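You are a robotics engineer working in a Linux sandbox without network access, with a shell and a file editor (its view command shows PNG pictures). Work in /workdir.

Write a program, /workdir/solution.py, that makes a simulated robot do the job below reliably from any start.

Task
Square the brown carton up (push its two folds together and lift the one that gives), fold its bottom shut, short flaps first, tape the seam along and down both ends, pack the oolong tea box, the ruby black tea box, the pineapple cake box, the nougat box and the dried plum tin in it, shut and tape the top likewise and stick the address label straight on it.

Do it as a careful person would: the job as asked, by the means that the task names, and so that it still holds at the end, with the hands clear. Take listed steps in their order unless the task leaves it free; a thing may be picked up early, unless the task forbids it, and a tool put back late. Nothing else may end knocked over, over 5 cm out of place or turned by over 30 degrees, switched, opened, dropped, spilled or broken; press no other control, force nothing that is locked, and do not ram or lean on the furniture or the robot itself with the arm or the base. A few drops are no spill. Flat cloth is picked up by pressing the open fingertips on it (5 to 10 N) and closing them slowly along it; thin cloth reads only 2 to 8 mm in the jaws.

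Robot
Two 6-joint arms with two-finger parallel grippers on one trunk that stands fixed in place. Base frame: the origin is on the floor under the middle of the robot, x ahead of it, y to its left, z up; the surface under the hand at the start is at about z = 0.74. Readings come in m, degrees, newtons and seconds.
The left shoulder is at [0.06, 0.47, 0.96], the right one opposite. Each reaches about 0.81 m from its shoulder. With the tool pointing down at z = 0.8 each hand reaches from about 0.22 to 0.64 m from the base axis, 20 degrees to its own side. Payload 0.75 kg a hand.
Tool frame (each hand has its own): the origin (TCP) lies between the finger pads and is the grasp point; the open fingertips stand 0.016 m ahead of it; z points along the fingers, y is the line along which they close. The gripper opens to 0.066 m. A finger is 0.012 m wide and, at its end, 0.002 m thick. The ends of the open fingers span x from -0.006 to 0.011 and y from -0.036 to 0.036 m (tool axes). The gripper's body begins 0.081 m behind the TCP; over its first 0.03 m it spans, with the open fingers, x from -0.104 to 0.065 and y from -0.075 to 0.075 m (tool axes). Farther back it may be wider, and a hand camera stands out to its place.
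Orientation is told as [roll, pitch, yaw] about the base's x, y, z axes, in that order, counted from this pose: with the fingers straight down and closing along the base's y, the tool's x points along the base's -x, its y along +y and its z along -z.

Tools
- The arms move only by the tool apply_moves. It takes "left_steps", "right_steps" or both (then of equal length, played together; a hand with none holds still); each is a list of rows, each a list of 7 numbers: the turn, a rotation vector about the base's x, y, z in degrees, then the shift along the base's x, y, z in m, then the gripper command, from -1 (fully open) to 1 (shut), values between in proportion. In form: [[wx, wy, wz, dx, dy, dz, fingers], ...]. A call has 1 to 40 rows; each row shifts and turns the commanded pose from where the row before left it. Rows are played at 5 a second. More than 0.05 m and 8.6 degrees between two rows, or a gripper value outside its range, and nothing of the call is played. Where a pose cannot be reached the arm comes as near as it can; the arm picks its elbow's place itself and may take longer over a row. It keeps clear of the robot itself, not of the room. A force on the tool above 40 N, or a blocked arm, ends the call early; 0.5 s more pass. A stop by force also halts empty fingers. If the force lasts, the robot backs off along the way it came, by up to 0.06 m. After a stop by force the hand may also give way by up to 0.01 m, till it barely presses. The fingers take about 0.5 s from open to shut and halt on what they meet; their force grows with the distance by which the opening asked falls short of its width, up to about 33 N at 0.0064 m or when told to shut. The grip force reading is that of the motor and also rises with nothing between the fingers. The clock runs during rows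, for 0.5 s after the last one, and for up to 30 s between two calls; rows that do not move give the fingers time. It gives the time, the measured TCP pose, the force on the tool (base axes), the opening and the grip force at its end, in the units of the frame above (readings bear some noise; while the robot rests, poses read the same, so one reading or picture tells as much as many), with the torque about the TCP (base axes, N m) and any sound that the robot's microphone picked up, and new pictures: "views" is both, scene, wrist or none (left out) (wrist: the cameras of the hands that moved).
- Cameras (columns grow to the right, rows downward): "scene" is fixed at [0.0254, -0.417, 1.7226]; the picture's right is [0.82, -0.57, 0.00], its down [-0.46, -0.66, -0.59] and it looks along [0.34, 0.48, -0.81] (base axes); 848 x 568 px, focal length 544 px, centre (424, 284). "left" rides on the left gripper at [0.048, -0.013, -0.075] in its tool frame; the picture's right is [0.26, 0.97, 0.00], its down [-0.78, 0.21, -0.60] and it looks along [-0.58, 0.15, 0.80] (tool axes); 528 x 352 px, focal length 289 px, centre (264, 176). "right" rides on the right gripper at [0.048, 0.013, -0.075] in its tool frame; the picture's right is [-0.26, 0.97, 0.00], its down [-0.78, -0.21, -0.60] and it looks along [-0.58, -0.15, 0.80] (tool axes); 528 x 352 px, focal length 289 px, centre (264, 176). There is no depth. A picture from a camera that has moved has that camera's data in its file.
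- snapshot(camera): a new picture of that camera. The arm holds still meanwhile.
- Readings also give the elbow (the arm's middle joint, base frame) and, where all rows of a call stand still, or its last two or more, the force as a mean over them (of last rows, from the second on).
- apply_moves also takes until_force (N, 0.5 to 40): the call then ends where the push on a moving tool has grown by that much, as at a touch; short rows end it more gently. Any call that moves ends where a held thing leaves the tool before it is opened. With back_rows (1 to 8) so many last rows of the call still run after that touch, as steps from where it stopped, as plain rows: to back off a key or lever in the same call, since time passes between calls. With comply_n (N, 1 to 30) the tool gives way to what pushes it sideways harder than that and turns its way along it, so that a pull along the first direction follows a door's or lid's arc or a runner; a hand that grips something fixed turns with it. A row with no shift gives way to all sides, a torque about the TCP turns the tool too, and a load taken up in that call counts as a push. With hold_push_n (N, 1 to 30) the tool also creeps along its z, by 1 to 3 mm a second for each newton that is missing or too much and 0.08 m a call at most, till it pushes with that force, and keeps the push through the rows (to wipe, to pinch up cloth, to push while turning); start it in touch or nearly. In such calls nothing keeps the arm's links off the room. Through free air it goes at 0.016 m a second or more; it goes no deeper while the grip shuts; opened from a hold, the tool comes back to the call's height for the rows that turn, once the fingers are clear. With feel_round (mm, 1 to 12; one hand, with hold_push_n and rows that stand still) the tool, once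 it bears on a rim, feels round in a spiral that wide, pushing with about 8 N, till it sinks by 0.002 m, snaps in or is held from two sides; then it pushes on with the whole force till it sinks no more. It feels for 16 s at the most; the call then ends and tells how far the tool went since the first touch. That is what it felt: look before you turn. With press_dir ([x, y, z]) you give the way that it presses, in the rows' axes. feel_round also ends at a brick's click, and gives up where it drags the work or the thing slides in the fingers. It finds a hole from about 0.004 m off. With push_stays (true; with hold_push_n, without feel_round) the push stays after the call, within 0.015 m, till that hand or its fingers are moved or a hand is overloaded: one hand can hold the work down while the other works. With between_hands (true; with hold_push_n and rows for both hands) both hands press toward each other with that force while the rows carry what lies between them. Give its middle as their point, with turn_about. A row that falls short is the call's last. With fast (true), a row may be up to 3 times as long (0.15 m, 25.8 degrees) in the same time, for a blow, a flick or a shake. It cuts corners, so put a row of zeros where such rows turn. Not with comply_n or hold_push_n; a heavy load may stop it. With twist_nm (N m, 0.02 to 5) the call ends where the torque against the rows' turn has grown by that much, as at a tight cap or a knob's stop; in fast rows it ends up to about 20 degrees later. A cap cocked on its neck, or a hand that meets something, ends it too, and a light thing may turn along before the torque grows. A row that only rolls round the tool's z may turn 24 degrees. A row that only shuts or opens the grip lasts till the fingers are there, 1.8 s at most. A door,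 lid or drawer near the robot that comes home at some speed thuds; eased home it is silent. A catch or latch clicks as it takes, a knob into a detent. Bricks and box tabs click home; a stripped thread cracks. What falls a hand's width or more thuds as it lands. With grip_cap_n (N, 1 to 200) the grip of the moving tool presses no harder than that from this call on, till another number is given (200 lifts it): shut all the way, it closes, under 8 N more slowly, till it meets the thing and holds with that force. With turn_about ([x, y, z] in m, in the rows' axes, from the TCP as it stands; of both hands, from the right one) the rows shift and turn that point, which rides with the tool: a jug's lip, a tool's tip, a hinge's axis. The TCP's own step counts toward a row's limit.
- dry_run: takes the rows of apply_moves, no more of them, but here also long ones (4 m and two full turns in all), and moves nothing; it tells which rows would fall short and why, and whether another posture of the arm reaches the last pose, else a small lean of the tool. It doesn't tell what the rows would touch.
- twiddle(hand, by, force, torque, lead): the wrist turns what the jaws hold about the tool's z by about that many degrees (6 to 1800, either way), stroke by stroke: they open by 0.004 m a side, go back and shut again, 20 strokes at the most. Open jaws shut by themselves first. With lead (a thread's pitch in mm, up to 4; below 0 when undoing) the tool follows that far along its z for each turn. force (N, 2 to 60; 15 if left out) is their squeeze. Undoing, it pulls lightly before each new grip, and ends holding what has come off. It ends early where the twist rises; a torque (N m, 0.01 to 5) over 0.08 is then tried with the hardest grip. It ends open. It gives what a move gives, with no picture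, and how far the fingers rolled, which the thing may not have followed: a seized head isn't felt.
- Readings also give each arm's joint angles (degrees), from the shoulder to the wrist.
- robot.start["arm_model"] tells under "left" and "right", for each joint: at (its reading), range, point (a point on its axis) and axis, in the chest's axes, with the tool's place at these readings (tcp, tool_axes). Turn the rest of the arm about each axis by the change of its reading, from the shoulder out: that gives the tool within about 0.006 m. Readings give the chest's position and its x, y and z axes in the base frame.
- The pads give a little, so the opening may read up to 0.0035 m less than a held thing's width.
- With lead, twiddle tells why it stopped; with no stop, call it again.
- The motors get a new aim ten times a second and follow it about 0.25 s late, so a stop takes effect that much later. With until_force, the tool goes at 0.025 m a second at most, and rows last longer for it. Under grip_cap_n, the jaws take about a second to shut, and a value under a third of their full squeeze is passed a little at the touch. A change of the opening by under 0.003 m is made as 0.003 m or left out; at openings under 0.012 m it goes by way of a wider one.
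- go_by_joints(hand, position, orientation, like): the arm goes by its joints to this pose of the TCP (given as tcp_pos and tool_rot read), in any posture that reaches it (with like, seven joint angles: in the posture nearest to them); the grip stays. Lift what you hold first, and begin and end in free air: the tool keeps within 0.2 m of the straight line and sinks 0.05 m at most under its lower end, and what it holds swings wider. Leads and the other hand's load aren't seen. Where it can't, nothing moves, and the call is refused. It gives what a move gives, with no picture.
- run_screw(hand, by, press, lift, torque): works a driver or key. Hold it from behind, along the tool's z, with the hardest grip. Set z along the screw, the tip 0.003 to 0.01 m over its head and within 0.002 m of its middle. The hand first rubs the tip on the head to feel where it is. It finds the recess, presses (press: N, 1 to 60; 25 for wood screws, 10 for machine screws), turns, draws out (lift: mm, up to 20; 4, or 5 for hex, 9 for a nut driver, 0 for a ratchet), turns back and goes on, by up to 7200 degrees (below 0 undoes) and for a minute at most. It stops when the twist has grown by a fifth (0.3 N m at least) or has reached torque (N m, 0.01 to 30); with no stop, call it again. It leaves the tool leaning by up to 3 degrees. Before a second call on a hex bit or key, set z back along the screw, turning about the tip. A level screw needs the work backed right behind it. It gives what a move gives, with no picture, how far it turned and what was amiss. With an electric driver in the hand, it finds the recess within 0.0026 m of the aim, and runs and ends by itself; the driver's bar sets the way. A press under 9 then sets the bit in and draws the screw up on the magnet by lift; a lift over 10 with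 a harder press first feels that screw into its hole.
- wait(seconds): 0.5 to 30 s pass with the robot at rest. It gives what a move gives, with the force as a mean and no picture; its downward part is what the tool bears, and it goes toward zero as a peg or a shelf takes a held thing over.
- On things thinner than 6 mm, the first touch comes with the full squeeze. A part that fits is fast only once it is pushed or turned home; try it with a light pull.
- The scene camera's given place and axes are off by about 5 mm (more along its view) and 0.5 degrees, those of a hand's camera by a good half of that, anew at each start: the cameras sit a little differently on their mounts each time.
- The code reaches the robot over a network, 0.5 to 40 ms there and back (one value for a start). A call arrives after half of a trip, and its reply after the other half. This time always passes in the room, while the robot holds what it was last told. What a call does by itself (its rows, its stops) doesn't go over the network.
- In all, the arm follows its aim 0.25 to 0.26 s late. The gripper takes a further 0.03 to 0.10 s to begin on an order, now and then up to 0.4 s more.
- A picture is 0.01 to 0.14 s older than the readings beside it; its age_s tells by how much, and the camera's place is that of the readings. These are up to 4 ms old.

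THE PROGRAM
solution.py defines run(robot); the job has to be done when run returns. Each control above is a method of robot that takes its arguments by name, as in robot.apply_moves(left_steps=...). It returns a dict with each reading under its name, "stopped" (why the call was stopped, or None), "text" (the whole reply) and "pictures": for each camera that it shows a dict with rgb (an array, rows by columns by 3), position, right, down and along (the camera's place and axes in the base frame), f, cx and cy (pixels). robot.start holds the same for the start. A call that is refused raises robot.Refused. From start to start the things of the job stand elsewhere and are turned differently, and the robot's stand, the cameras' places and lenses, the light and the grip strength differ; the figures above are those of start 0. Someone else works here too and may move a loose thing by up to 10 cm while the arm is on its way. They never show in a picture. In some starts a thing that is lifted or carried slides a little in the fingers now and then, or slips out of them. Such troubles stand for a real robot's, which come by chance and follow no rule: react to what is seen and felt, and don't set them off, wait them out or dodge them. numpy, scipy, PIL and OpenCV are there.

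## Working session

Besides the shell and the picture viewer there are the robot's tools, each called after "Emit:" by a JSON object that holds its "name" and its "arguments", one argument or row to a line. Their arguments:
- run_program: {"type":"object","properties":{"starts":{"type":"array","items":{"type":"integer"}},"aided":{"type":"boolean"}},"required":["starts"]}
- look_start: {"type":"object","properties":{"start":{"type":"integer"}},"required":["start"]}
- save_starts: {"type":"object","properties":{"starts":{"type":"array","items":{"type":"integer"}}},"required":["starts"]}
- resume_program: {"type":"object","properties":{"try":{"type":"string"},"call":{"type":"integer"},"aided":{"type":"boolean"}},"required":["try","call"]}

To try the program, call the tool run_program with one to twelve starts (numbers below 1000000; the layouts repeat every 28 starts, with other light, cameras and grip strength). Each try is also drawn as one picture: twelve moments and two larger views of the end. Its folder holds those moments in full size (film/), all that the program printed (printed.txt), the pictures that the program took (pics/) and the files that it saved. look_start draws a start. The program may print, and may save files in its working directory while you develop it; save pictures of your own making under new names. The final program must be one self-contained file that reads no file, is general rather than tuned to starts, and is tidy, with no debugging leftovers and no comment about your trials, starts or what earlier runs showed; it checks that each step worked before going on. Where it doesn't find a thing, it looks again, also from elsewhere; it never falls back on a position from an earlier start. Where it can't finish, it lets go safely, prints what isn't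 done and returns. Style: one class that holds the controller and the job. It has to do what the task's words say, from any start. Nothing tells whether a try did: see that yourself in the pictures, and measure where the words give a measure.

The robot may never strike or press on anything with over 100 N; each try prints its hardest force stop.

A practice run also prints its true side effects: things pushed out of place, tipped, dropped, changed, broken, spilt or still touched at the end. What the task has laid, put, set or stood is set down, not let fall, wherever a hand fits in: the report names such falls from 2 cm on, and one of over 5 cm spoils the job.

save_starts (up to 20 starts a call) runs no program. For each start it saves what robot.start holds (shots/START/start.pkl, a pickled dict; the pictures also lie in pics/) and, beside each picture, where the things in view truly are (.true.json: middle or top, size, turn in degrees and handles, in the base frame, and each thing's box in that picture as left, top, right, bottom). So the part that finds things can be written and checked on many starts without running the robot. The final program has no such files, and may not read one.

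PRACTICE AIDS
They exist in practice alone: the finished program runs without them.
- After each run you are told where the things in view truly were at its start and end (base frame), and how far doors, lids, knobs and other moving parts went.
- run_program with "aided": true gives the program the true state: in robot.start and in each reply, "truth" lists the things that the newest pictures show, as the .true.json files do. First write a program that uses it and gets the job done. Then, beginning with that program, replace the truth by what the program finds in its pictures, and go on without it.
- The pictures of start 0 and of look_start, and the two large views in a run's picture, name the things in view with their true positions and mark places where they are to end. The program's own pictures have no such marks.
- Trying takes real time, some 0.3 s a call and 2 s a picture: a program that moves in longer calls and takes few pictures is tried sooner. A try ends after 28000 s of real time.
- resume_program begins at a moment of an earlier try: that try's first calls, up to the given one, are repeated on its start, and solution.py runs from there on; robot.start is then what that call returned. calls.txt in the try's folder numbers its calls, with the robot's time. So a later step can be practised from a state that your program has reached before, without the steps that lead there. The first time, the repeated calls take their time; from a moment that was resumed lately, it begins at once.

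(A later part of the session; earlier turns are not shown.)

```bash
cd /workdir && cat src/e_fold.py
```

```text
    # ------------------------------------------------------------------ the job: folding the flaps

    def holding(self, x=0.0, height=0.0, azimuth=-90):
        """The left hand's pose with a fingertip on each long flap."""
        return self.box @ tip((x, 0.06, self.top() + height), bearing(azimuth, 28), -Z)

    def wedging(self, x=0.0, y=0.0, z=0.0):
        """The left hand's pose, or so far from it, with a fingertip on the right short flap and a finger's back on the left one."""
        return self.box @ shift(0.04 + x, y - 0.017, self.top() - 0.032 + z) @ turn(Y, -12) @ tip((0, 0, 0), bearing(-90, 65), -X)

    def fold_short_flaps(self):
        """Folds both short flaps in at once. The left hand stays on them."""
        def short(hand, inward, height, lean):
            point = (0, SIDE[hand] * (HALF_LENGTH - inward), self.top() + height)
            return self.box @ tip(point, bearing(-90 * SIDE[hand], 90 - lean), -X)

        sweep = [(-0.085, 0.114, 45), (-0.085, 0.014, 45), (-0.045, 0.026, 45), (-0.01, 0.046, 30), (0.03, 0.046, 22),
                 (0.04, 0.019, 22), (0.04, -0.018, 22), (0.036, -0.046, 22)]
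        paths = {hand: [short(hand, *stop) for stop in sweep] for hand in HANDS}
        self.opening.update(left=0, right=0)
        self.travel(**paths)
        self.move(**{hand: paths[hand][1] for hand in HANDS})
        self.settle(*HANDS)
        self.move(**{hand: paths[hand][2:] for hand in HANDS}, speed=0.06, dwell=5)
        self.move([short("left", 0.04, -0.006, 22), short("left", 0.04, 0.054, 15)],
                  [short("right", 0.04, -0.018, 30), short("right", 0.04, -0.018, 48)])
        self.opening["left"] = OPEN
        self.move(left=self.wedging(y=0.015, z=0.075))
        self.move(left=[self.wedging(y=0.015, z=0.03), self.wedging()], speed=0.05)
        self.move(right=[short("right", 0, 0.024, 50), short("right", -0.04, 0.064, 50)])

    def bending(self, hand, angle, out=0.0, down=0.0):
        """The pose that pinches a long flap from its end: the back one for the left hand, the front one for the right."""
        side = SIDE[hand]
        hinge = self.box @ shift(x=side * (HALF_WIDTH + CARD / 2), z=self.top() - 0.0025 - down) @ turn(Y, -side * angle)
        return hinge @ tool((0, side * (0.096 + out), 0.056), bearing(-90 * side, 17), side * Z)

    def bend_flap(self, hand, start, end):
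        """Takes a long flap between the open fingers, raises it if it is spread, pinches it and bends it in."""
        upright = self.bending(hand, max(start, 0))
        path = [pose(self.bending(hand, start, out)[:3, 3], upright[:3, :3]) for out in (0.06, 0)] + [upright]
        path += [self.bending(hand, angle, down=0.003) for angle in np.linspace(max(start, 0), end, 9)]
        self.opening[hand] = 0.045 if start > -15 else OPEN
        self.travel(**{hand: path + [self.bending(hand, 76)]})
        self.move(**{hand: path[1:3]}, speed=0.07)
        self.jaws(**{hand: 0}, grip_cap_n=200)
        if not 0.0008 < self.width(hand) < 0.012:
            raise Trouble("the fingers missed a long flap")
        self.move(**{hand: path[3:]}, speed=0.05, dwell=3)

    def fold_long_flaps(self):
        """Bends the long flaps in with a pinch, as the light carton would slide off a push. The left hand stays on them."""
        def pushing(angle, y=0.0):
            x, z = HALF_WIDTH + CARD - OPEN / 2 - 0.058 * sin(angle), 0.004 + 0.058 * cos(angle)
            return self.box @ shift(y=y) @ inverse(self.box) @ self.holding(x, z, -98)

        bent = 76 if self.legs else 63
        self.bend_flap("right", self.flaps[0], 36)
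        self.move(left=[self.wedging(0.015, 0.005, 0.03), self.wedging(0.01, 0.04, 0.12), self.wedging(0.01, 0.16, 0.12)])
        self.move(right=[self.bending("right", angle, down=0.003) for angle in (52, bent)], speed=0.05)
        self.bend_flap("left", self.flaps[2], 78)
        self.move(left=[self.bending("left", angle) for angle in (58, 38)], speed=0.06)
        self.jaws(left=0.04)
        self.move(left=self.bending("left", 30, 0.06))
        self.opening["left"] = OPEN
        self.move(left=[pushing(-5, 0.09), pushing(-5)])
        self.move(left=[*map(pushing, (15, 32, 48)), self.holding(0, 0.032), self.holding(0, 0.005 + 0.045 * cos(bent))], speed=0.05)
        self.jaws(right=0.008)
        self.move(right=self.bending("right", bent + 2, 0.07), speed=0.06)
        self.move(self.holding(0, -0.008), shift(0, -0.03, 0.08) @ self.bending("right", 45, 0.07), speed=0.08)
        self.flaps, self.covered = np.full(4, 90.0), np.zeros(3, bool)
        views = next(self.looks(vec(*self.box[:2, 3], self.top() - 0.03), ["right"]))
        self.see_carton([views])
        if self.gaping(views[0]):
            raise Trouble("the flaps did not fold shut")

    def fold(self):
        if self.load["right"]:
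            self.put_gun_back()
        if self.bent:
            self.see_carton(loose=40)
            self.spread_flaps()
        self.bent = True
        self.fold_short_flaps()
        self.fold_long_flaps()

    def gaping(self, view):
        """Whether the view shows a gap in the middle of the carton's shut face."""
        patch = block(np.linspace(-0.045, 0.045, 45), np.linspace(-0.035, 0.02, 12), (self.top(),))
        light = np.log(sample(np.float32(view["rgb"]), project(view, apply(self.box, patch))[0][None])[0] + 10)
        return (np.abs(light - np.median(light, 0)).max(1) > 0.4).mean() > 0.11

    # ------------------------------------------------------------------ the job: taping

    def in_hand(self, swivel=None, play=None):
        """The gun's pose in the right hand. It swivels between the pads, and tilts by the jaws' play."""
        swivel, play = self.swivel if swivel is None else swivel, self.droop if play is None else play
        return turn(Y, -swivel - 90) @ turn(Z, play) @ pose(-GRIP - self.slid)

    def see_gun_in_hand(self):
        """Shows the gun to the cameras, beside the carton, and finds how it sits in the fingers."""
        def shape(p):
            return gun(self.where("right") @ turn(Y, -p[0] - 90) @ turn(Z, p[1]) @ pose(-GRIP - p[2:]))

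        def looks():
            for y, slope in ((-0.21, 45), (-0.19, 35), (-0.23, 55)):
                self.move(right=self.rolling(y, 0.06, slope), dwell=2)
                yield [self.view(camera) for camera in (*HANDS, "scene")]

        if self.width("right") < 0.012:
            self.load["right"] = None
            raise Trouble("the tape gun has slipped out")
        found = self.locate("tape gun in the hand", looks(), ["maroon", "amber"], shape,
                            (self.swivel, self.droop, -0.021, 0.002, 0), (6, 1, 0.004, 0.003, 0.006), within=2, least=0.28)
        self.swivel, self.droop, self.slid = found[0], found[1], found[2:]

    def leaning(self, rest, bank, swivel, height=0.0):
        """The right hand's pose while the gun is raised from its resting pose about its nose; bank 90 is flat."""
        return shift(z=height) @ rest @ turn_about(NOSE, Y, 90 - bank) @ inverse(self.in_hand(swivel))

    def take_gun(self):
        """Grips the lying gun's handle and lets the gun swivel under its weight until it hangs ahead of the fingers."""
        if self.load["right"]:
            self.put_gun_back()
        self.slid, self.droop, rest = 0.011 * Z, 0.0, self.gun_home
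        rest = self.see_gun(self.looks(apply(rest, (-0.16, 0.04, 0)), ["right"], 0.33), rest)
        self.opening["right"] = 0.046
        self.travel(right=[self.leaning(rest, 90, 90, 0.1), self.leaning(rest, 32, -3)])
        rest = self.approach(rest, lambda T: dict(right=self.leaning(T, 90, 90, 0.06)), self.see_gun)
        self.descend("right", self.leaning(rest, 90, 90), 0.012)
        self.jaws(right=0, grip_cap_n=200)
        if not 0.012 < self.width("right") < 0.028:
            raise Trouble("the fingers missed the tape gun")
        if not self.gun_used:
            self.gun_home, self.gun_used = rest, True
        self.load["right"], self.swivel = "tape gun", -3
        self.move(right=[self.leaning(rest, bank, 1.6 * bank - 54) for bank in (75, 60, 45, 32)], speed=0.08)
        self.move(right=self.leaning(rest, 32, -3, 0.12))
        hanging, tilt = self.aim("right"), 24
        self.swivel, self.droop, self.slid = -28, -0.8, -0.021 * X
        for _ in range(3):
            self.move(right=hanging @ turn(Y, -tilt), spin=20)
            self.see_gun_in_hand()
            if self.swivel < -27.5:
                break
            tilt, self.swivel = tilt + self.swivel + 31, -31

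    def put_gun_back(self):
        self.slid[2] = 0.011
        self.move(right=self.leaning(self.gun_home, 15, self.swivel, 0.08))
        self.move(right=[self.leaning(self.gun_home, 15 + 75 * k, self.swivel + (80 - self.swivel) * k, 0.002)
                         for k in np.linspace(0, 1, 6)], speed=0.07)
        self.jaws(right=0.04)
        self.load["right"] = None
        self.move(right=shift(z=0.1) @ self.aim("right"), speed=0.08)

    def rolling(self, y, height, slope, play=None, box=None):
        """The right hand's pose with the roller's axis there over the seam, and the gun's nose sloping down to the left."""
        axes = np.column_stack([bearing(90, slope), bearing(90, slope - 90), X])
        return ((self.box if box is None else box) @ pose((0, y, self.top() + height), axes)
                @ inverse(self.in_hand(play=play)))

    def roll(self, *stops, speed=0.04):
        """Takes the roller through these stops, and steers it back over the seam at each. The arm flexes with the slope."""
        for stop in stops:
            self.move(right=self.rolling(*stop, box=self.box @ shift(x=self.steer)), speed=speed, spin=12)
            off = (inverse(self.box) @ self.where("right") @ self.in_hand())[0, 3] - self.aside - FLEX * (stop[2] - 45)
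            self.steer = np.clip(self.steer - 0.7 * off, self.aside - 0.02, self.aside + 0.02)

    def hover(self, *stops):
        """Takes the roller through free air, and lines it up at the last stop."""
        self.steer, self.heard = self.aside + FLEX * (stops[-1][2] - 45), []
        self.move(right=[self.rolling(*stop, box=self.box @ shift(x=self.steer)) for stop in stops])
        self.settle("right", at=self.in_hand()[:3, 3], within=0.003)

    def behind(self, gap, height=-0.05, box=None, hand="left"):
        """The hand's pose with both open fingertips at the carton's end on its side."""
        point = (0, SIDE[hand] * (END + gap), self.top() + height)
        return (self.box if box is None else box) @ tip(point, bearing(-90 * SIDE[hand], 35), -Z)

    def steadying(self, height):
        return self.box @ tip((-0.048, 0.06, self.top() + height), bearing(-35, 35), -Z) @ turn(Z, 45) @ shift(y=0.011)

    def slid_to(self, y):
        return placed(self.box[0, 3], y, 0)

    def tape_right_end(self, place, aside):
        """Slides the carton to place between the left hand and the roller, rolls down its right end and cuts."""
        self.opening["left"], self.aside = OPEN, aside - 0.006
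        self.travel(left=[self.behind(0.04, 0.04), self.behind(0.025), self.behind(0, box=place)])
        self.move(left=self.behind(0.025))
        self.move(left=self.behind(0), speed=0.04)
        self.roll((-END - 0.02, -0.026, 27, -4), (-SIDING, -0.024, 27, -PLAY), speed=0.02)
        self.box, self.droop = place, -PLAY
        self.move(self.behind(0), self.rolling(-SIDING, -0.024, 27, -PLAY, place @ shift(x=self.steer)), speed=0.05)
        self.roll(*[(-SIDING, height, 27, -PLAY) for height in (-0.002, -0.025, -0.05)], speed=0.02)
        slope = easiest("right", (58, 52, 46), lambda s: [self.rolling(-SIDING, -0.05, s, -PLAY)], self.plan["right"])
        self.roll((-SIDING - 0.002, -0.05, slope, -PLAY), (-END - 0.03, -0.04, 42, -PLAY))
        self.move([self.behind(0.025), self.behind(0.04, 0.06)],
                  [self.rolling(-END - 0.04, -0.02, 40), self.rolling(-0.21, 0.06, 45)], speed=0.08)

    def tack(self):
        """Tapes from the middle to the right end while the left hand holds the flaps shut. The tape rips as it goes down."""
        for self.aside in (-0.003, -0.012, 0.006, -0.02, 0.014):
            self.hover((0, 0.04, 48))
            self.roll((0.005, DECK, 48, PLAY), (-0.025, DECK, 44, PLAY), (-0.07, DECK + 0.003, 32, PLAY))
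            if self.heard.count("rip") > 1:
                self.tacked = True
                self.roll((-END - 0.014, DECK + 0.005, 27, PLAY), (-END - 0.034, -0.024, 27, -3), speed=0.02)
                self.move(left=self.holding(0, 0.04))
                self.tape_right_end(self.box, self.aside)
                return
            self.move(right=[self.rolling(-0.09, 0.035, 36), self.rolling(-0.21, 0.06, 45)], speed=0.06)
            self.see_gun_in_hand()
        raise Trouble("the tape does not take on the seam")

    def push_box(self):
        """Pushes the shut carton to the right, until the gun reaches its left end."""
        place = easiest("right", [self.slid_to(y) for y in np.arange(-0.04, -0.17, -0.005)], lambda box: [
            self.rolling(END, -0.042, 78, PLAY, box), self.rolling(END + 0.04, 0.05, 45, box=box)])
        if place[1, 3] < self.box[1, 3] - 0.01:
            self.opening["left"] = OPEN
            self.travel(left=[self.behind(0.04, 0.06), self.behind(0.004, box=place)])
            self.move(self.behind(0.025), self.rolling(-0.21, 0.06, 45, box=place))
            self.move(left=[self.behind(0.006), self.behind(0.004, box=place)], speed=0.05)
            self.box = place
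            self.move(left=[self.behind(0.025), self.behind(0.04, 0.06)])
            self.see_carton(self.looks(vec(*place[:2, 3], self.top() - 0.03), ["left"]), 6)

    def strip(self, aside, until):
        """Tapes up the left end, unless that is covered, and along the seam until this place."""
        self.see_gun_in_hand()
        self.opening["left"], self.aside = 0.02, aside - 0.002
        self.travel(left=[self.steadying(0.05), self.steadying(0)])
        self.move(left=self.steadying(-0.013), speed=0.03)
        if self.covered[0]:
            self.hover((0, 0.06, 45), (END - 0.006, 0.04, 46))
            self.roll((END - 0.004, DECK, 46, PLAY), (0.08, DECK, 46, PLAY))
        else:
            self.hover((0, 0.06, 45), (END + 0.04, 0.05, 45), (END + 0.04, 0, 50), (END + 0.038, -0.042, 70))
            self.aside = aside - 0.005
            self.roll((SIDING, -0.042, 78, PLAY), (SIDING, -0.005, 70, PLAY), (SIDING + 0.004, 0.007, 60, PLAY),
                      (END - 0.008, DECK + 0.007, 50, PLAY), (0.08, DECK, 47, PLAY), speed=0.02)
        self.aside, self.droop = aside, -2
        self.roll(*[(y, DECK, 43 + 50 * y, PLAY) for y in np.linspace(0.08, until, 4)[1:]])
        self.move(right=[self.rolling(until - 0.005, 0.04, 42), self.rolling(-0.21, 0.06, 45)], speed=0.08)
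        self.move(left=self.steadying(0.05))

    def taped(self, views):
        """Where along the left end, the seam and the right end the views show tape."""
        down, along = np.arange(0.006, 0.037, 0.005), np.linspace(-0.104, 0.104, 27)
        found = []
        for normal, line in ((Y, END * Y - down[:, None] * Z), (Z, along[:, None] * Y), (-Y, -END * Y - down[:, None] * Z)):
            points = apply(self.box @ shift(z=self.top()), line[:, None] + vec(-0.012, 0.012, -0.045, 0.045)[:, None] * X)
            found.append(np.zeros(len(line), bool))
            for view in views:
                if unit(view["pose"][:3, 3] - points[0, 0]) @ self.box[:3, :3] @ normal > 0.15:
                    rgb = sample(cv2.GaussianBlur(np.float32(view["rgb"]), (0, 0), 1), project(view, points)[0]) + 1
                    warmth = np.log(rgb[..., 0] / rgb[..., 2])
                    found[-1] |= (warmth[:, :2].min(1) - warmth[:, 2:].max(1) > 0.055) & (warmth[:, 2:].max(1) > 0.25)
        return found

    def inspect_tape(self, hands):
        """Whether these hands' cameras see tape on the left end, the seam and the right end."""
        views = next(self.looks(apply(self.box, self.top() * Z), hands, 0.38))
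        self.see_carton([views], 6)
        self.travel(**{hand: [self.watching(hand, apply(self.box, (0, SIDE[hand] * END, self.top() - 0.02)), 0.27, 38)]
                       for hand in hands})
        return np.array([found.mean() for found in self.taped(views + [self.view(hand) for hand in hands])]) > (0.8, 0.92, 0.8)

    def close(self):
        """Folds the flaps shut and tapes them. Takes up where an earlier go left off."""
        if self.tacked:
            self.see_carton(self.looks(apply(self.box, (self.top() - 0.03) * Z), ["left"]), 6)
        else:
            self.fold()
        self.attempt(self.take_gun, ["right"])
        if not self.tacked:
            self.tack()
        for again, aside in enumerate((-0.003, -0.003, -0.01, 0.004)):
            if not self.covered[:2].all():
                self.push_box()
                self.strip(aside, 0.06 if self.covered[1] else -END + 0.006 if again else -0.03)
                self.covered |= self.inspect_tape(["left"])
        self.aside = -0.003
        self.hover((-0.21, 0.06, 45), (-END - 0.04, 0.02, 32), (-END - 0.036, -0.024, 27))
        self.tape_right_end(self.slid_to(self.folding_place()[1, 3]), -0.003)
        self.put_gun_back()
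        self.covered = self.inspect_tape(HANDS)
        if not self.covered.all():
            raise Doubt("the tape is not seen to cover the seam and both ends")
```

```bash
cd /workdir && cat src/f_pack.py src/g_work.py
```

```text
    # ------------------------------------------------------------------ the job: packing

    @staticmethod
    def clamping(hand, middle, angle, gap):
        """The pose with one fingertip at an end of the carton, which is turned by the angle about its long axis."""
        side = SIDE[hand]
        T = turn(Z, 42 * side) @ tip((0, 0, 0), -side * Y, Z)
        return middle @ turn(Y, 46 + 0.91 * angle) @ shift(y=side * (END + gap)) @ pose(0.012 * T[:3, 1] * np.sign(T[1, 1] * side)) @ T

    def quarter_turn(self, before, after, place):
        """Turns the carton between two fingertips, which are so high above the table before and after."""
        step = difference(self.box, place)
        stops = [(self.box @ shift(z=TABLE + before), 0, gap) for gap in (0.02, -0.01)]
        stops += [(advanced(self.box, step * angle / 90) @ shift(z=TABLE + 0.155), angle, -0.01) for angle in range(0, 91, 10)]
        stops += [(place @ shift(z=TABLE + after - 0.002), 90, gap) for gap in (-0.01, 0.02)]
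        paths = {hand: [self.clamping(hand, *stop) for stop in stops] for hand in HANDS}
        if self.opening["left"] == self.opening["right"] == 0.02:
            self.move(**{hand: [self.clamping(hand, self.box @ shift(z=TABLE + 0.11), angle, 0.025) for angle in range(90, -1, -15)]
                         for hand in HANDS})
        else:
            self.opening.update(left=0.02, right=0.02)
            self.travel(**{hand: [self.clamping(hand, stops[2][0] @ shift(z=0.035), 0, 0.04), *paths[hand]] for hand in HANDS})
        self.move(**{hand: paths[hand][0] for hand in HANDS})
        self.settle(*HANDS)
        self.move(**{hand: paths[hand][1] for hand in HANDS}, speed=0.03)
        self.move(**{hand: paths[hand][2:-1] for hand in HANDS}, speed=0.06, spin=25)
        self.move(**{hand: paths[hand][-1] for hand in HANDS}, speed=0.05)
        self.box = place

    def turn_over(self):
        place = self.packing_place()
        self.quarter_turn(0.108, 0.0785, self.box)
        self.quarter_turn(0.0785, 0.0705, place)
        self.move(**{hand: self.clamping(hand, place @ shift(z=TABLE + 0.23), 90, 0.04) for hand in HANDS})
        self.legs = self.bent = self.tacked = False
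        self.flaps = np.zeros(4)
        self.see_carton(loose=20)

    def spread_flaps(self):
        """Bends the top flaps outward, out of the hand's way."""
        sweep = [(0.03, 0.12), (0.03, 0.058), (-0.02, 0.05), (-0.045, 0.025), (-0.052, -0.012), (-0.055, 0.04), (-0.055, 0.12)]
        for across, half, opening, pitch in ((Y, HALF_LENGTH, OPEN, 62), (X, HALF_WIDTH, 0, 45)):
            paths = {hand: [self.box @ tip(SIDE[hand] * (half - inward) * across + (self.top() + height) * Z,
                                           bearing(-90 * SIDE[hand], pitch), -Z) for inward, height in sweep] for hand in HANDS}
            self.opening.update(left=opening, right=opening)
            self.travel(**paths)
            self.move(**{hand: paths[hand][1:5] for hand in HANDS}, speed=0.06, dwell=8)
            self.move(**{hand: paths[hand][5:] for hand in HANDS})
        self.move(**{hand: shift(y=0.15 * SIDE[hand]) @ self.aim(hand) for hand in HANDS})
        self.flaps = np.full(4, -55.0)
        self.see_carton(loose=20)

    def packing_place(self):
        return placed(max(0.37, self.edge + 0.09), np.clip(0.3 * self.lane + 0.01, self.lane - 0.07, self.lane + 0.065), 0)

    def see_goods(self, name, looks, guess, spread, least=0.1, sure=0.45):
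        """The pose of the thing's foot, and its size as it stands. It is looked for upright first,
        and in further views while its edges agree less than `sure`."""
        colour, (length, width, height), _ = GOODS[name]
        found = []
        for more, views in enumerate(looks):
            views = [dict(view, pose=inverse(guess) @ view["pose"]) for view in views]
            for size in [(length, width, height), (length, height, width), (width, height, length)][:3 if more else 1]:
                place, tint, edges = match(views, colour, size, spread)
                if tint > least and edges > 0.45 and tint + edges > 0.58 + least:
                    found.append((edges, guess @ placed(*place[:2], wrap(place[2], 180) * (size[0] != size[1]), place[3]), size))
                    if edges > sure:
                        return found[-1][1:]
        if not found:
            raise Trouble(f"the {name} is not to be seen")
        return max(found, key=lambda sighting: sighting[0])[1:]

    def pick(self, name, foot, size):
        """Lifts the thing by its long sides, and notes the hand's pose in the thing's frame."""
        self.held = held = shift(z=size[2] - 0.006) @ turn(Y, -min(17, 7 + 340 * abs(GOODS[name][2][1]))) @ DOWN

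        def path(foot):
            return [foot @ held @ shift(z=-0.13), foot @ held, shift(z=CARRY) @ foot @ held, self.setting(name, 0, CARRY) @ held]

        def go_over(foot):
            yaws = (0, -35, 35, -70, 70) if size[0] == size[1] else (0, 180)
            foot = easiest("left", [foot @ turn(Z, yaw) for yaw in yaws], path)
            self.travel(left=path(foot))
            return foot

        def see(looks, guess):
            foot = self.see_goods(name, looks, guess, (0.11, 0.11, 90))[0]
            if np.abs(difference(guess, foot) / (20, 20, 20, 0.03, 0.03, 0.03)).max() < 1:
                return foot
            self.move(left=guess @ held @ shift(z=-0.13))
            return go_over(foot)

        self.opening["left"] = OPEN
        foot = self.approach(go_over(foot), lambda T: dict(left=T @ held @ shift(0.035, 0, -0.065)), see)
        foot[2, 3] = (foot[2, 3] + BOARD) / 2
        self.move(left=foot @ held @ shift(z=-0.04))
        self.settle("left")
        self.descend("left", foot @ held, 0.01)
        self.jaws(left=0, grip_cap_n=16)
        if abs(self.width("left") - size[1]) > 0.007:
            raise Trouble(f"the fingers missed the {name}")
        self.load["left"], self.taken_at = name, foot @ held
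        self.move(left=shift(z=CARRY) @ self.taken_at)

    def setting(self, name, part, height, aside=0.0):
        """The thing's pose on this part of the way from the carton's middle to its place, tilted so that the hand clears the walls."""
        _, size, (x, y) = GOODS[name]
        along = np.interp(part, (0.4, 0.8), (np.clip(y, -0.035, 0.052), y + aside)) + max(0, height - 0.14)
        tilt = turn_about((-size[1] / 2 * np.sign(x), 0, 0), Y, np.interp(height, (0.02, 0.12), (-17 * np.sign(x), -17 * (x > 0))))
        return self.box @ shift(part * x, along, BOARD + height) @ tilt @ turn(Z, 90 - 100 * height if y > 0.02 else -90)

    def set_down(self, name):
        self.move(left=self.setting(name, 0, CARRY) @ self.held, spin=35)
        self.move(left=self.setting(name, 0, 0.14) @ self.held)
        self.settle("left")
        view, held = self.view("right"), self.held
        self.see_carton(itertools.chain([[view, self.view("scene")]], self.watching_carton()), 4)
        with contextlib.suppress(Trouble):
            foot = self.see_goods(name, [[view]], self.where("left") @ inverse(held), (0.015, 0.015, 6), 0)[0]
            held = inverse(foot) @ self.where("left")
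        self.move(left=self.setting(name, 0, 0.14) @ held)
        self.move(left=self.setting(name, 0.4, 0.07) @ held, speed=0.08)
        for aside in (0, 0.008, -0.008):
            self.move(left=[self.setting(name, *stop, aside) @ held for stop in ((0.8, 0.046), (1, 0.022))], speed=0.06)
            if self.lag("left")[2] < 0.009:
                self.move(left=self.setting(name, 1, 0, aside) @ held, speed=0.06)
            if self.lag("left")[2] < 0.009:
                break
        kept = self.width("left") > 0.025
        self.jaws(left=self.width("left") + 0.009)
        self.load["left"] = None
        self.move(left=[self.setting(name, *stop) @ held for stop in ((1, 0.022), (0.4, 0.07), (0, 0.14), (0, CARRY))], speed=0.08)
        if not kept:
            raise Trouble(f"the {name} has slipped out")

    def watching_carton(self):
        return self.looks(apply(self.box, (self.top() - 0.02) * Z), ["right"])

    def find_goods(self, name):
        """Looks for the thing on its board, and else round the carton."""
        for around in (self.stock, vec(*self.box[:2, 3], BOARD)):
            with contextlib.suppress(Trouble):
                return self.see_goods(name, self.looks(around, ["left"]), pose(around), (0.22, 0.22, 90), sure=0.58)
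        raise Doubt(f"the {name} is not to be seen")

    def pack(self, name):
        self.see_carton(self.watching_carton(), 4)
        if not self.load["left"]:
            foot, size = self.find_goods(name)
            if np.all(np.abs((inverse(self.box) @ foot)[:2, 3]) < (HALF_WIDTH, HALF_LENGTH)):
                return
            self.pick(name, foot, size)
        self.set_down(name)

    # ------------------------------------------------------------------ the job: labelling

    def see_label(self, looks, guess, spread=(0.04, 0.04, 10)):
        height = guess[2, 3]
        found = self.locate("label", looks, ["white"], lambda p: label(placed(*p, height)),
                            (*guess[:2, 3], yaw_of(guess)), spread, least=0.4)
        return placed(*found, height)

    def peeling(self, sheet, back=0.0, height=0.0, ahead=0.0, slant=None):
        """The right hand's pose that pinches the label's near end, which juts out over the feeder."""
        pinch = sheet @ tool((ahead - 0.048, 0.018, height), bearing(-40, 18), -bearing(50, 0))
        return pinch @ turn(Y, self.slant if slant is None else slant) @ shift(z=-0.011 - back)

    def take_label(self):
        def path(slant):
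            return [self.peeling(sheet, *stop, 0, slant) for stop in ((0.035, 0.08), (0.035, 0), (0, 0), (0, 0.1))]

        def clear_of_gun(slant):
            handle = apply(self.gun_home, np.linspace((-0.29, 0.03, 0), (0, 0, 0), 30))
            return all(np.linalg.norm((handle - apply(T, -0.08 * Z))[:, :2], axis=1).min() > 0.05 for T in path(slant))

        sheet = self.see_label(self.looks(self.feeder[:3, 3], ["right"], 0.33), self.feeder, (0.08, 0.08, 25))
        self.opening["right"] = 0.03
        self.slant = easiest("right", list(filter(clear_of_gun, (0, -8, 8, -16, 16, 24, 32))) or [-24], path)
        self.travel(right=path(self.slant))
        sheet = self.approach(sheet, lambda T: dict(right=self.peeling(T, 0.035)), self.see_label)
        self.move(right=self.peeling(sheet), speed=0.03)
        self.settle("right")
        self.jaws(right=0, grip_cap_n=200)
        self.load["right"] = "label"
        self.move(right=self.peeling(sheet, 0, 0.06), speed=0.03)
        self.move(right=self.peeling(sheet, 0, 0.13))

    def stick_label(self):
        """Lays the label on the carton from its drooping end on, and rubs it down."""
        def rubbing(x, height):
            return sheet @ tip((x, 0, height), bearing(180, 55), -Z)

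        def laying(place):
            stops = ((0, 0.12, 0.012), (0, 0.07, 0.012), (0, 0.04, 0.008), (0, 0.025, 0.003), (0, 0.012), (0, 0.005),
                     (0.015, 0.008), (0.04, 0.012), (0.07, 0.1))
            return [self.peeling(place, *stop) for stop in stops]

        self.see_carton(self.looks(apply(self.box, self.top() * Z), ["left"]), 4)
        sheet = easiest("right", [self.box @ placed(x, 0, 92, self.top()) for x in (-0.026, -0.016, -0.006)], laying)
        self.opening["left"], path = 0, laying(sheet)
        self.travel([rubbing(0.1, 0.1), rubbing(0, 0)], path)
        self.move(right=path[1], speed=0.05)
        self.settle("right")
        self.move(right=path[2:6], speed=0.03)
        self.move(left=[rubbing(0.035, 0.04), rubbing(0.035, -0.007)], speed=0.04, dwell=3)
        self.jaws(right=0.012)
        self.load["right"] = None
        self.move(right=path[6:8], speed=0.02)
        self.move(right=path[8])
        self.opening["right"] = OPEN
        self.travel(right=[self.behind(0.05, 0.06, hand="right"), self.behind(0.005, hand="right")])
        self.move(right=[self.behind(0.025, hand="right"), self.behind(0.005, hand="right")], speed=0.06)
        for self.opening["left"] in (0, 0.028, 0.056):
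            self.move(left=[rubbing(0.04, 0.025), rubbing(0.045, -0.007), rubbing(-0.05, -0.007), rubbing(-0.05, 0.025)], speed=0.05)
        self.move(rubbing(0.1, 0.1), [self.behind(0.025, hand="right"), self.behind(0.05, 0.08, hand="right")])
        self.label_place = sheet

    def check_label(self):
        place, self.label_place = self.label_place, None
        self.see_carton(self.looks(place[:3, 3]), 4)
        found = inverse(self.box) @ self.see_label(self.looks(place[:3, 3]), place, (0.03, 0.03, 15))
        self.label_place = place
        if abs(yaw_of(found) - 90) > 8 or abs(found[0, 3]) > HALF_WIDTH - 0.034:
            raise Doubt("the label sits askew")

    def label(self):
        if self.label_place is None:
            if not self.load["right"]:
                self.take_label()
            self.stick_label()
        self.check_label()

    # ------------------------------------------------------------------ the job as a whole

    def steps(self):
        return {"getting ready": self.get_ready, "opening the carton out": self.open_out, "standing it up": self.stand_up,
                "squaring it up": self.square_up, "closing its bottom": self.close, "turning it over": self.turn_over,
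                "spreading its top flaps": self.spread_flaps,
                **{f"packing the {name}": functools.partial(self.pack, name) for name in GOODS},
                "closing its top": self.close, "labelling it": self.label}

    def attempt(self, step, hands=HANDS):
        """Does the step. After a trouble it withdraws these hands and begins the step again."""
        for last in (False, False, False, True):
            try:
                return step()
            except Trouble as trouble:
                if last:
                    raise
                print("trying again:", trouble)
                self.withdraw(hands)

    def let_go(self):
        """Puts down what the hands still carry, and takes them away."""
        self.withdraw()
        with contextlib.suppress(Trouble):
            if self.load["right"] == "tape gun":
                self.put_gun_back()
        with contextlib.suppress(Trouble):
            if self.load["left"]:
                self.move(left=[shift(z=CARRY) @ self.taken_at, self.taken_at], speed=0.08)
                self.load["left"] = None
        self.withdraw()

    def work(self):
        steps, undone = self.steps(), []
        for number, (name, step) in enumerate(steps.items()):
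            try:
                self.attempt(step)
            except Trouble as trouble:
                undone.append(f"{name} ({trouble})")
                self.let_go()
                if not isinstance(trouble, Doubt):
                    undone += list(steps)[number + 1:]
                    break
        print("Not done: " + "; ".join(undone) if undone else "The job is done.")


def run(robot):
    Job(robot).work()
```

```bash
cd /workdir && cat src/b_wfit.py; cat dev/drv_main.py dev/run.py dev/sub.py
```

```text
def hsv_of(view):
    smooth = cv2.GaussianBlur(np.float32(view["rgb"]) / 255, (0, 0), 0.6)
    return cv2.split(cv2.cvtColor(smooth, cv2.COLOR_RGB2HSV))


def evidence(view, colours):
    """Per pixel: 1 for one of these colours, -1 for another, 0 where the dark robot may be in the way."""
    h, s, v = hsv_of(view)
    result = np.float32((v < 0.12) | (v < 0.42) & (s < 0.25)) - 1
    for name in colours:
        h0, h1, s0, s1, v0, v1 = COLOURS[name]
        result[((h - h0) % 360 <= h1 - h0) & (s >= s0) & (s <= s1) & (v >= v0) & (v <= v1)] = 1
    if colours[0] in ("white", "table"):
        result[result == 0] = -0.6
    return result


def balance(views):
    """The gains that take the cast and the exposure out of a camera's pictures."""
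    table = np.concatenate([view["rgb"][evidence(view, ["table"]) > 0] for view in views])
    return TABLE_COLOUR / np.median(table, 0) if len(table) > 5000 else np.ones(3)


def balanced(rgb, gains):
    return np.uint8(np.clip(rgb * gains, 0, 255 * min(gains.min(), 1)))


def outlines(view, parts):
    """Pixels of the convex parts' corners, and for each part the corners that make its outline."""
    pixels = np.float32(project(view, np.concatenate(parts))[0].clip(-3000, 3000))
    ends = np.cumsum([len(part) for part in parts])
    return pixels, [end - len(part) + cv2.convexHull(pixels[end - len(part):end], returnPoints=False)[:, 0]
                    for part, end in zip(parts, ends)]


def silhouette(view, parts, shrink=1):
    pixels, hulls = outlines(view, parts)
    mask = np.zeros(np.array(view["rgb"].shape[:2]) // shrink, np.uint8)
    for hull in hulls:
        cv2.fillConvexPoly(mask, np.int32(((pixels[hull] + 0.5) / shrink - 0.5) * 16), 1, cv2.LINE_8, 4)
    return mask


def sample(image, pixels):
    return cv2.remap(image, np.float32(pixels), None, cv2.INTER_LINEAR, borderValue=0)


def edge_misses(view, image, shapes, reach):
    """How far out the seen edge lies along the outline of shapes[0] (nan: none there), and how far out
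    each further shape moves that outline. Hidden stretches are left out."""
    pixels, hulls = outlines(view, shapes[0])
    a, b = np.concatenate(hulls), np.concatenate([np.roll(hull, -1) for hull in hulls])
    counts = np.int32(np.linalg.norm(pixels[b] - pixels[a], axis=1).clip(0, 600) / 4 + 0.5)
    t = np.concatenate([(np.arange(n) + 0.5) / max(n, 1) for n in counts])[:, None]
    a, b = np.repeat(a, counts), np.repeat(b, counts)
    if not len(a):
        return np.zeros(0), np.zeros((0, len(shapes) - 1))
    at, out = pixels[a] * (1 - t) + pixels[b] * t, unit(pixels[b] - pixels[a])[:, ::-1] * (1, -1)
    steps = np.arange(-reach - 2.5, reach + 2.6, 0.5)
    lines = at[:, None] + steps[:, None] * out[:, None]
    profile, model = sample(image, lines), sample(np.float32(silhouette(view, shapes[0])), lines)
    free = np.where(steps > 0, np.cumsum((model > 0.5) & (steps > 1.7), 1) == 0, True)
    rise = np.cumsum(profile * free, 1)
    step = 2 * rise[:, 5:-5] - rise[:, :-10] - rise[:, 10:]
    best = (step + 0.1 * rise[:, 5:-5] - 0.02 * np.abs(steps[5:-5])).argmax(1)
    n = np.arange(len(best))
    miss = steps[5 + best] + 0.25 * (rise[n, best + 10] - rise[n, best] + 1)
    miss[step[n, best] < 5.5] = np.nan
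    middle = len(steps) // 2
    keep = free[:, middle + 5] & ((np.abs(profile[:, [middle - 5, middle + 5]]).min(1) > 0.5) | np.isfinite(miss))
    moved = np.array([project(view, np.concatenate(shape))[0] - pixels for shape in shapes[1:]])
    return miss[keep], ((moved[:, a] * (1 - t) + moved[:, b] * t) * out).sum(2).T[keep]


def fit(views, colours, shape, guess, spread, search=True):
    """The values, about guess +- spread, with which the convex parts shape(values) best cover these colours.
    Also returns the share of the outline that lies on an edge, and the values' uncertainty."""
    guess, spread = np.array(guess, float), np.array(spread, float)
    images = [evidence(view, colours) for view in views]
    z = np.zeros(len(guess))
    if search:
        small = [cv2.resize(image, None, fx=0.25, fy=0.25, interpolation=cv2.INTER_AREA) for image in images]
        random, width = np.random.default_rng(0), np.full(len(z), 0.6)

        def cover(candidate):
            parts = shape(guess + spread * candidate)
            return sum((image + 0.5 * (image < 0) * -image)[silhouette(view, parts, 4) > 0].sum()
                       * (np.linalg.norm(parts[0][0] - view["pose"][:3, 3]) / view["f"])
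                       for view, image in zip(views, small))

        best = z[None]
        for n in (400, 150, 100, 100):
            best = np.r_[best, best[random.integers(len(best), size=n)] + width * random.normal(size=(n, len(z)))]
            best = best.clip(-1.3, 1.3)
            best = best[np.argsort([-cover(candidate) for candidate in best])[:6]]
            width = width * 0.45
        z = best[0]
    for reach in (14, 14, 10, 10, 7, 5, 4, 3, 3):
        shapes = [shape(guess + spread * (z + 0.01 * step)) for step in np.eye(len(z) + 1, len(z), -1)]
        miss, moves = map(np.concatenate, zip(*(edge_misses(*pair, shapes, reach) for pair in zip(views, images))))
        found = np.isfinite(miss)
        miss, moves = miss[found], moves[found] * 100
        step = np.zeros(len(z))
        for scale in (reach / 2, reach / 3, reach / 4):
            weight = 0.2 / scale / (1 + ((miss - moves @ step) / scale) ** 2) ** 2
            covariance = np.linalg.inv(moves.T * weight @ moves + np.eye(len(z)))
            step = covariance @ (moves.T * weight @ miss - z)
        z = z + step
    share = (np.abs(miss - moves @ step) < 1.5).sum() / (len(found) + 10)
    return guess + spread * z, share, spread * np.sqrt(np.diag(covariance))


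def rim(length, width):
    """Points round a box's or, where length and width are the same, a tin's outline, and the way out at each."""
    if length == width:
        out = np.array([bearing(a, 0) for a in range(0, 360, 9)])
        return out * length / 2, out
    out = np.repeat([X, Y, -X, -Y], 10, 0)
    return (out + np.tile(np.linspace(-0.9, 0.9, 10), 4)[:, None] * np.cross(Z, out)) * (length / 2, width / 2, 0), out


def match(views, colour, size, spread):
    """The x, y, turn and z, within the spread, of the foot of a printed box or tin: where its colour lies and its
    edges fall on the pictures' edges. One view tells no z. Also returns how well colour and edges agree."""
    outline, out = rim(*size[:2])
    top, random = size[2] * Z, np.random.default_rng(0)
    images = [(np.float32(evidence(view, [colour]) > 0), np.log(np.float32(view["rgb"]) + 40)) for view in views]

    def seen(view, image, places, points):
        flat = places[:, :1] + 1j * places[:, 1:2] + np.exp(1j * np.radians(places[:, 2:3])) * (points[:, 0] + 1j * points[:, 1])
        pixels = project(view, np.dstack([flat.real, flat.imag, places[:, 3:] + points[:, 2]]))[0]
        return cv2.remap(image, np.float32(pixels), None, cv2.INTER_LINEAR, borderMode=cv2.BORDER_REPLICATE)

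    def scores(places, step):
        tint, edges = np.zeros((2, len(places)))
        for view, (own, light) in zip(views, images):
            eye = apply(inverse(placed(*places[0])), view["pose"][:3, 3])
            facing, gap = ((eye - outline) * out).sum(1) > 0, max(step, 1.1 * np.linalg.norm(eye) / view["f"])
            inside = np.r_[0.85 * outline + top, 0.5 * outline[::2] + top, outline[facing] + top / 2]
            around = outline + 0.008 * out + ~facing[:, None] * top
            tint += seen(view, own, places, inside).mean(1) - seen(view, own, places, around).mean(1)
            line, way = np.r_[outline + top, outline[facing]], gap * np.r_[out, out[facing]]
            inner, outer = (seen(view, light, places, line + side * way) for side in (-1, 1))
            lit = np.minimum(inner.max(2), outer.max(2)) > np.log(80)
            edges += np.where(lit, np.tanh(np.linalg.norm(inner - outer, axis=2) / 0.45), 0.3).mean(1)
        return tint / len(views), edges / len(views)

    best = np.zeros((1, 4))
    for count, width, step, weight in ((8000, (*spread, 0), 0.004, 0), (4000, (0.018, 0.018, 20, 0), 0.0025, 1),
                                       (2000, (0.004, 0.004, 5, 0.005), 0.0015, 2), (800, (0.0015, 0.0015, 1.5, 0.002), 0.001, 2)):
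        steps = width * random.uniform(-1, 1, (count, 4)) * (1, 1, 1, len(views) > 1)
        places = np.r_[best, best[random.integers(len(best), size=count)] + steps]
        tint, edges = scores(places, step)
        order = np.argsort(-tint - weight * edges)
        best = places[order[:8]]
    return best[0], tint[order[0]], edges[order[0]]


# ---------------------------------------------------------------------- the things' shapes


def block(xs, ys, zs):
    return np.array(list(itertools.product(xs, ys, zs)), float)


def drum(x, y, radius, zs):
    return np.array([(x + radius * cos(a), y + radius * sin(a), z) for a in range(0, 360, 20) for z in zs])


def placed(x, y, yaw, z=0.0):
    return shift(x, y, z) @ turn(Z, yaw)


def corners(skew):
    """The carton's inner corners about its middle: the ends of the front, left, back and right wall."""
    x, y = HALF_WIDTH * sin(skew), HALF_WIDTH * cos(skew)
    return vec((-x, y - HALF_LENGTH, 0), (-x, y + HALF_LENGTH, 0), (x, HALF_LENGTH - y, 0), (x, -HALF_LENGTH - y, 0))


def carton(skew, upper, legs):
    """The standing carton about its foot. upper: its upper flaps' angles; legs: it stands on its lower flaps."""
    ring, top = corners(skew), (LEG if legs else 0.0) + WALL
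    parts = []
    for a, b, angle in zip(ring, np.roll(ring, -1, 0), upper):
        along = unit(b - a)
        out = vec(-along[1], along[0], 0)
        up, face = cos(angle) * Z - sin(angle) * out, cos(angle) * out + sin(angle) * Z
        parts.append(np.array([end + CARD * t * out + z * Z for end in (a, b) for t in (0, 1) for z in (0, top)]))
        parts.append(np.array([end + top * Z + CARD / 2 * out + r * up + CARD * t * face
                               for end in (a + 0.002 * along, b - 0.002 * along) for t in (-0.5, 0.5) for r in (0, FLAP)]))
    return parts


def lying(x, y, yaw, skew):
    """The frame of the carton's foot while it lies on its front wall, whose middle is at x, y."""
    return placed(x, y, yaw) @ shift(LEG + WALL / 2, -HALF_WIDTH * cos(skew),
                                     TABLE + CARD + HALF_WIDTH * sin(skew)) @ turn(Y, -90)


def moved(T, parts):
    return [apply(T, part) for part in parts]


def gun(T, roll=True):
    """The tape gun's red handle, and its amber roll or only that roll's red hub.
    Its frame: on the roller, x toward the nose, y toward the roll."""
    disc = drum(-0.1025, 0.0602, 0.0535, (-0.024, 0.024)) if roll else drum(-0.1025, 0.0602, 0.037, (0.024,))
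    handle = [block((a - 0.29, -0.1633), (0.022 + b, 0.0426 - b), (c - 0.0143, 0.0143 - c)) for a, b, c in 0.003 * (1 - np.eye(3))]
    return moved(T, [np.concatenate(handle), disc])


def label(T):
    return moved(T, [block((-0.057, 0.057), (-0.038, 0.038), (0,))])


import sys; sys.path.insert(0,'/workdir/dev')
from run import *
def run(robot):
    drive(robot,dict(closed=2,closed2=2,labelled=2))
"""dev harness around the final-style Job"""
import sys,os,pickle,time,glob,traceback
sys.path.insert(0,'/workdir/dev')
import built
from dev import *
built.print=lambda *a:log('#',*a)
_fit=built.fit;_match=built.match
class Rig(Dev):
    def __init__(s,robot,state=None):
        super().__init__(robot,state);s.quiet=False;built.fit=s.fit;built.match=s.match;s.nf=0
    def fit(s,views,colours,shape,guess,spread,*a,**k):
        t=time.time();p,q,sd=_fit(views,colours,shape,guess,spread,*a,**k);s.nf+=1
        U=np.where(np.array(spread)<.3,1000,1)*np.ones(len(p));U[4:]=np.where(np.array(spread)[4:]<.09,1000,1)
        log(f'   fit{s.nf} {colours[0]} n{len(views)} {I(p*U)} q{q:.2f} sd{I(sd*U)}')
        pickle.dump(dict(views=views if len(views)<15 else views[-9:],colours=colours,parts=shape(p),start=shape(np.array(guess,float)),p=p,guess=guess,spread=spread,truth=s.truth,by=sys._getframe(2).f_code.co_name),open(f'fit{s.nf:03d}.pkl','wb'))
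        if s.truth: s.tell()
        return p,q,sd
    def locate(s,name,looks,colours,shape,guess,spread,*a,**k):
        if FAKE:
            next(iter(looks));return np.array(s.robot.answer(s,name,guess),float)
        return super().locate(name,looks,colours,shape,guess,spread,*a,**k)
    def see_goods(s,name,looks,guess,spread,*a,**k):
        if FAKE:
            next(iter(looks))
            if spread[0]<.2: return guess.copy(),GOODS[name][1]
            p=s.robot.answer(s,name,guess);return placed(*p[:2],p[2]*('tin' not in name),BOARD),GOODS[name][1]
        s.frame=guess;T,size=super().see_goods(name,looks,guess,spread,*a,**k)
        log('     ->',I(apply(T,(0,0,size[2]/2))*1000),round(yaw_of(T)),'guess',I(apply(guess,(0,0,size[2]/2))*1000));return T,size
    def match(s,views,colour,size,spread):
        p,c,q=_match(views,colour,size,spread);s.nf+=1
        log(f'   fit{s.nf} {colour} n{len(views)} {I(vec(*size)*1000)} {I(p*(1000,1000,1,1000))} c{c:.2f} q{q:.2f}');l,w,h=size
        pickle.dump(dict(views=views,colours=[colour],parts=moved(placed(*p),[drum(0,0,l/2,(0,h)) if l==w else block((-l/2,l/2),(-w/2,w/2),(0,h))]),p=p,truth=s.truth,frame=s.frame),open(f'fit{s.nf:03d}.pkl','wb'))
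        if s.truth: s.tell()
        return p,c,q
    def view(s,camera):
        if FAKE: return dict(camera=camera)
        return super().view(camera)
    def see_gun_in_hand(s):
        super().see_gun_in_hand()
        if not FAKE and s.truth: s.gin=s.in_hand();log('   in hand',I(s.gin[:3,3]*1000));s.armed=1;s.B=s.box;s.see()
    def taped(s,views):
        if FAKE:
            s.nt=getattr(s,'nt',0)+1
            return np.array(((1,0,0),(1,1,0),(1,1,1))[min(s.nt-1,2) if 'TP' in os.environ else 2])[:,None]
        r=super().taped(views);log('   taped',*[''.join('.#'[int(x)] for x in a) for a in r]);s.nt=getattr(s,'nt',0)+1
        pickle.dump(dict(views=views,box=s.box,legs=s.legs),open(f'taped{s.nt}.pkl','wb'));return r
    def gaping(s,view):
        if FAKE: return False
        r=super().gaping(view);log('   gaping',r);return r
    def put_gun_back(s):
        s.armed=0;super().put_gun_back()
    def tell(s):
        c=s.call;s.call=lambda *a,**k:None
        try: s.see()
        finally: del s.call
    def move(s,*a,**k):
        fr=sys._getframe(1)
        try: super().move(*a,**k)
        finally:
            if s.verbose and not FAKE and fr.f_code.co_name!='travel':
                s.st(f'{fr.f_code.co_name}',[h for h in HANDS if k.get(h) is not None])
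                if s.verbose>1: s.B=getattr(s,'box',None);s.see(pic=s.verbose>2)
    def swing(s,h,q):
        if FAKE: s.robot.notes.append(f'swing {h[0]} {sys._getframe(2).f_code.co_name}')
        elif s.verbose: log('  swing',h,I(q))
        super().swing(h,q)
NAMES='ready opened stood square closed turned spread oolong ruby pineapple nougat dried closed2 labelled'.split()
def _fold(s):
    if s.__dict__.pop('skipfold',0): return
    Job.fold(s);s.skipfold=1;s.save('folded' if s.legs else 'folded2');del s.skipfold
Rig.fold=_fold
def _withdraw(s,hands=HANDS):
    e=sys.exc_info()[1]
    if e: log('#   line',[x.lineno for x in traceback.extract_tb(e.__traceback__) if 'built' in x.filename])
    if not FAKE: s.see(pic=True)
    Job.withdraw(s,hands)
Rig.withdraw=_withdraw
def drive(robot,verbose=1,until=None,hook=None):
    """resumes after the last saved step"""
    b=None;done=-1
    if robot.start['time_s']>1:
        f=find(robot);b=Rig(robot,f);name=f.split('/st_')[1];done=NAMES.index({'folded':'square','folded2':'dried'}.get(name,name))
    b=b or Rig(robot)
    if hook: hook(b)
    for k,(n,f) in enumerate(zip(NAMES,b.steps().values())):
        if k<=done: continue
        b.verbose=verbose.get(n,1) if isinstance(verbose,dict) else verbose
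        try: b.attempt(f)
        except Exception as e:
            log('FAILED',n,repr(e)[:300],'line',[x.lineno for x in traceback.extract_tb(e.__traceback__) if 'built' in x.filename]);b.see(pic=True)
            if not isinstance(e,Doubt): return b
            b.let_go()
        if b.truth and not FAKE: b.see()
        b.save(n)
        if n==until: break
    return b
def sub(f,a,b):
    t=open(f).read();assert t.count(a)==1,(f,a,t.count(a));open(f,'w').write(t.replace(a,b))
def between(f,a,z,b):
    t=open(f).read();assert t.count(a)==1,(f,a,t.count(a));i=t.index(a);j=t.index(z,i+1) if z else len(t);open(f,'w').write(t[:i]+b+t[j:])
```

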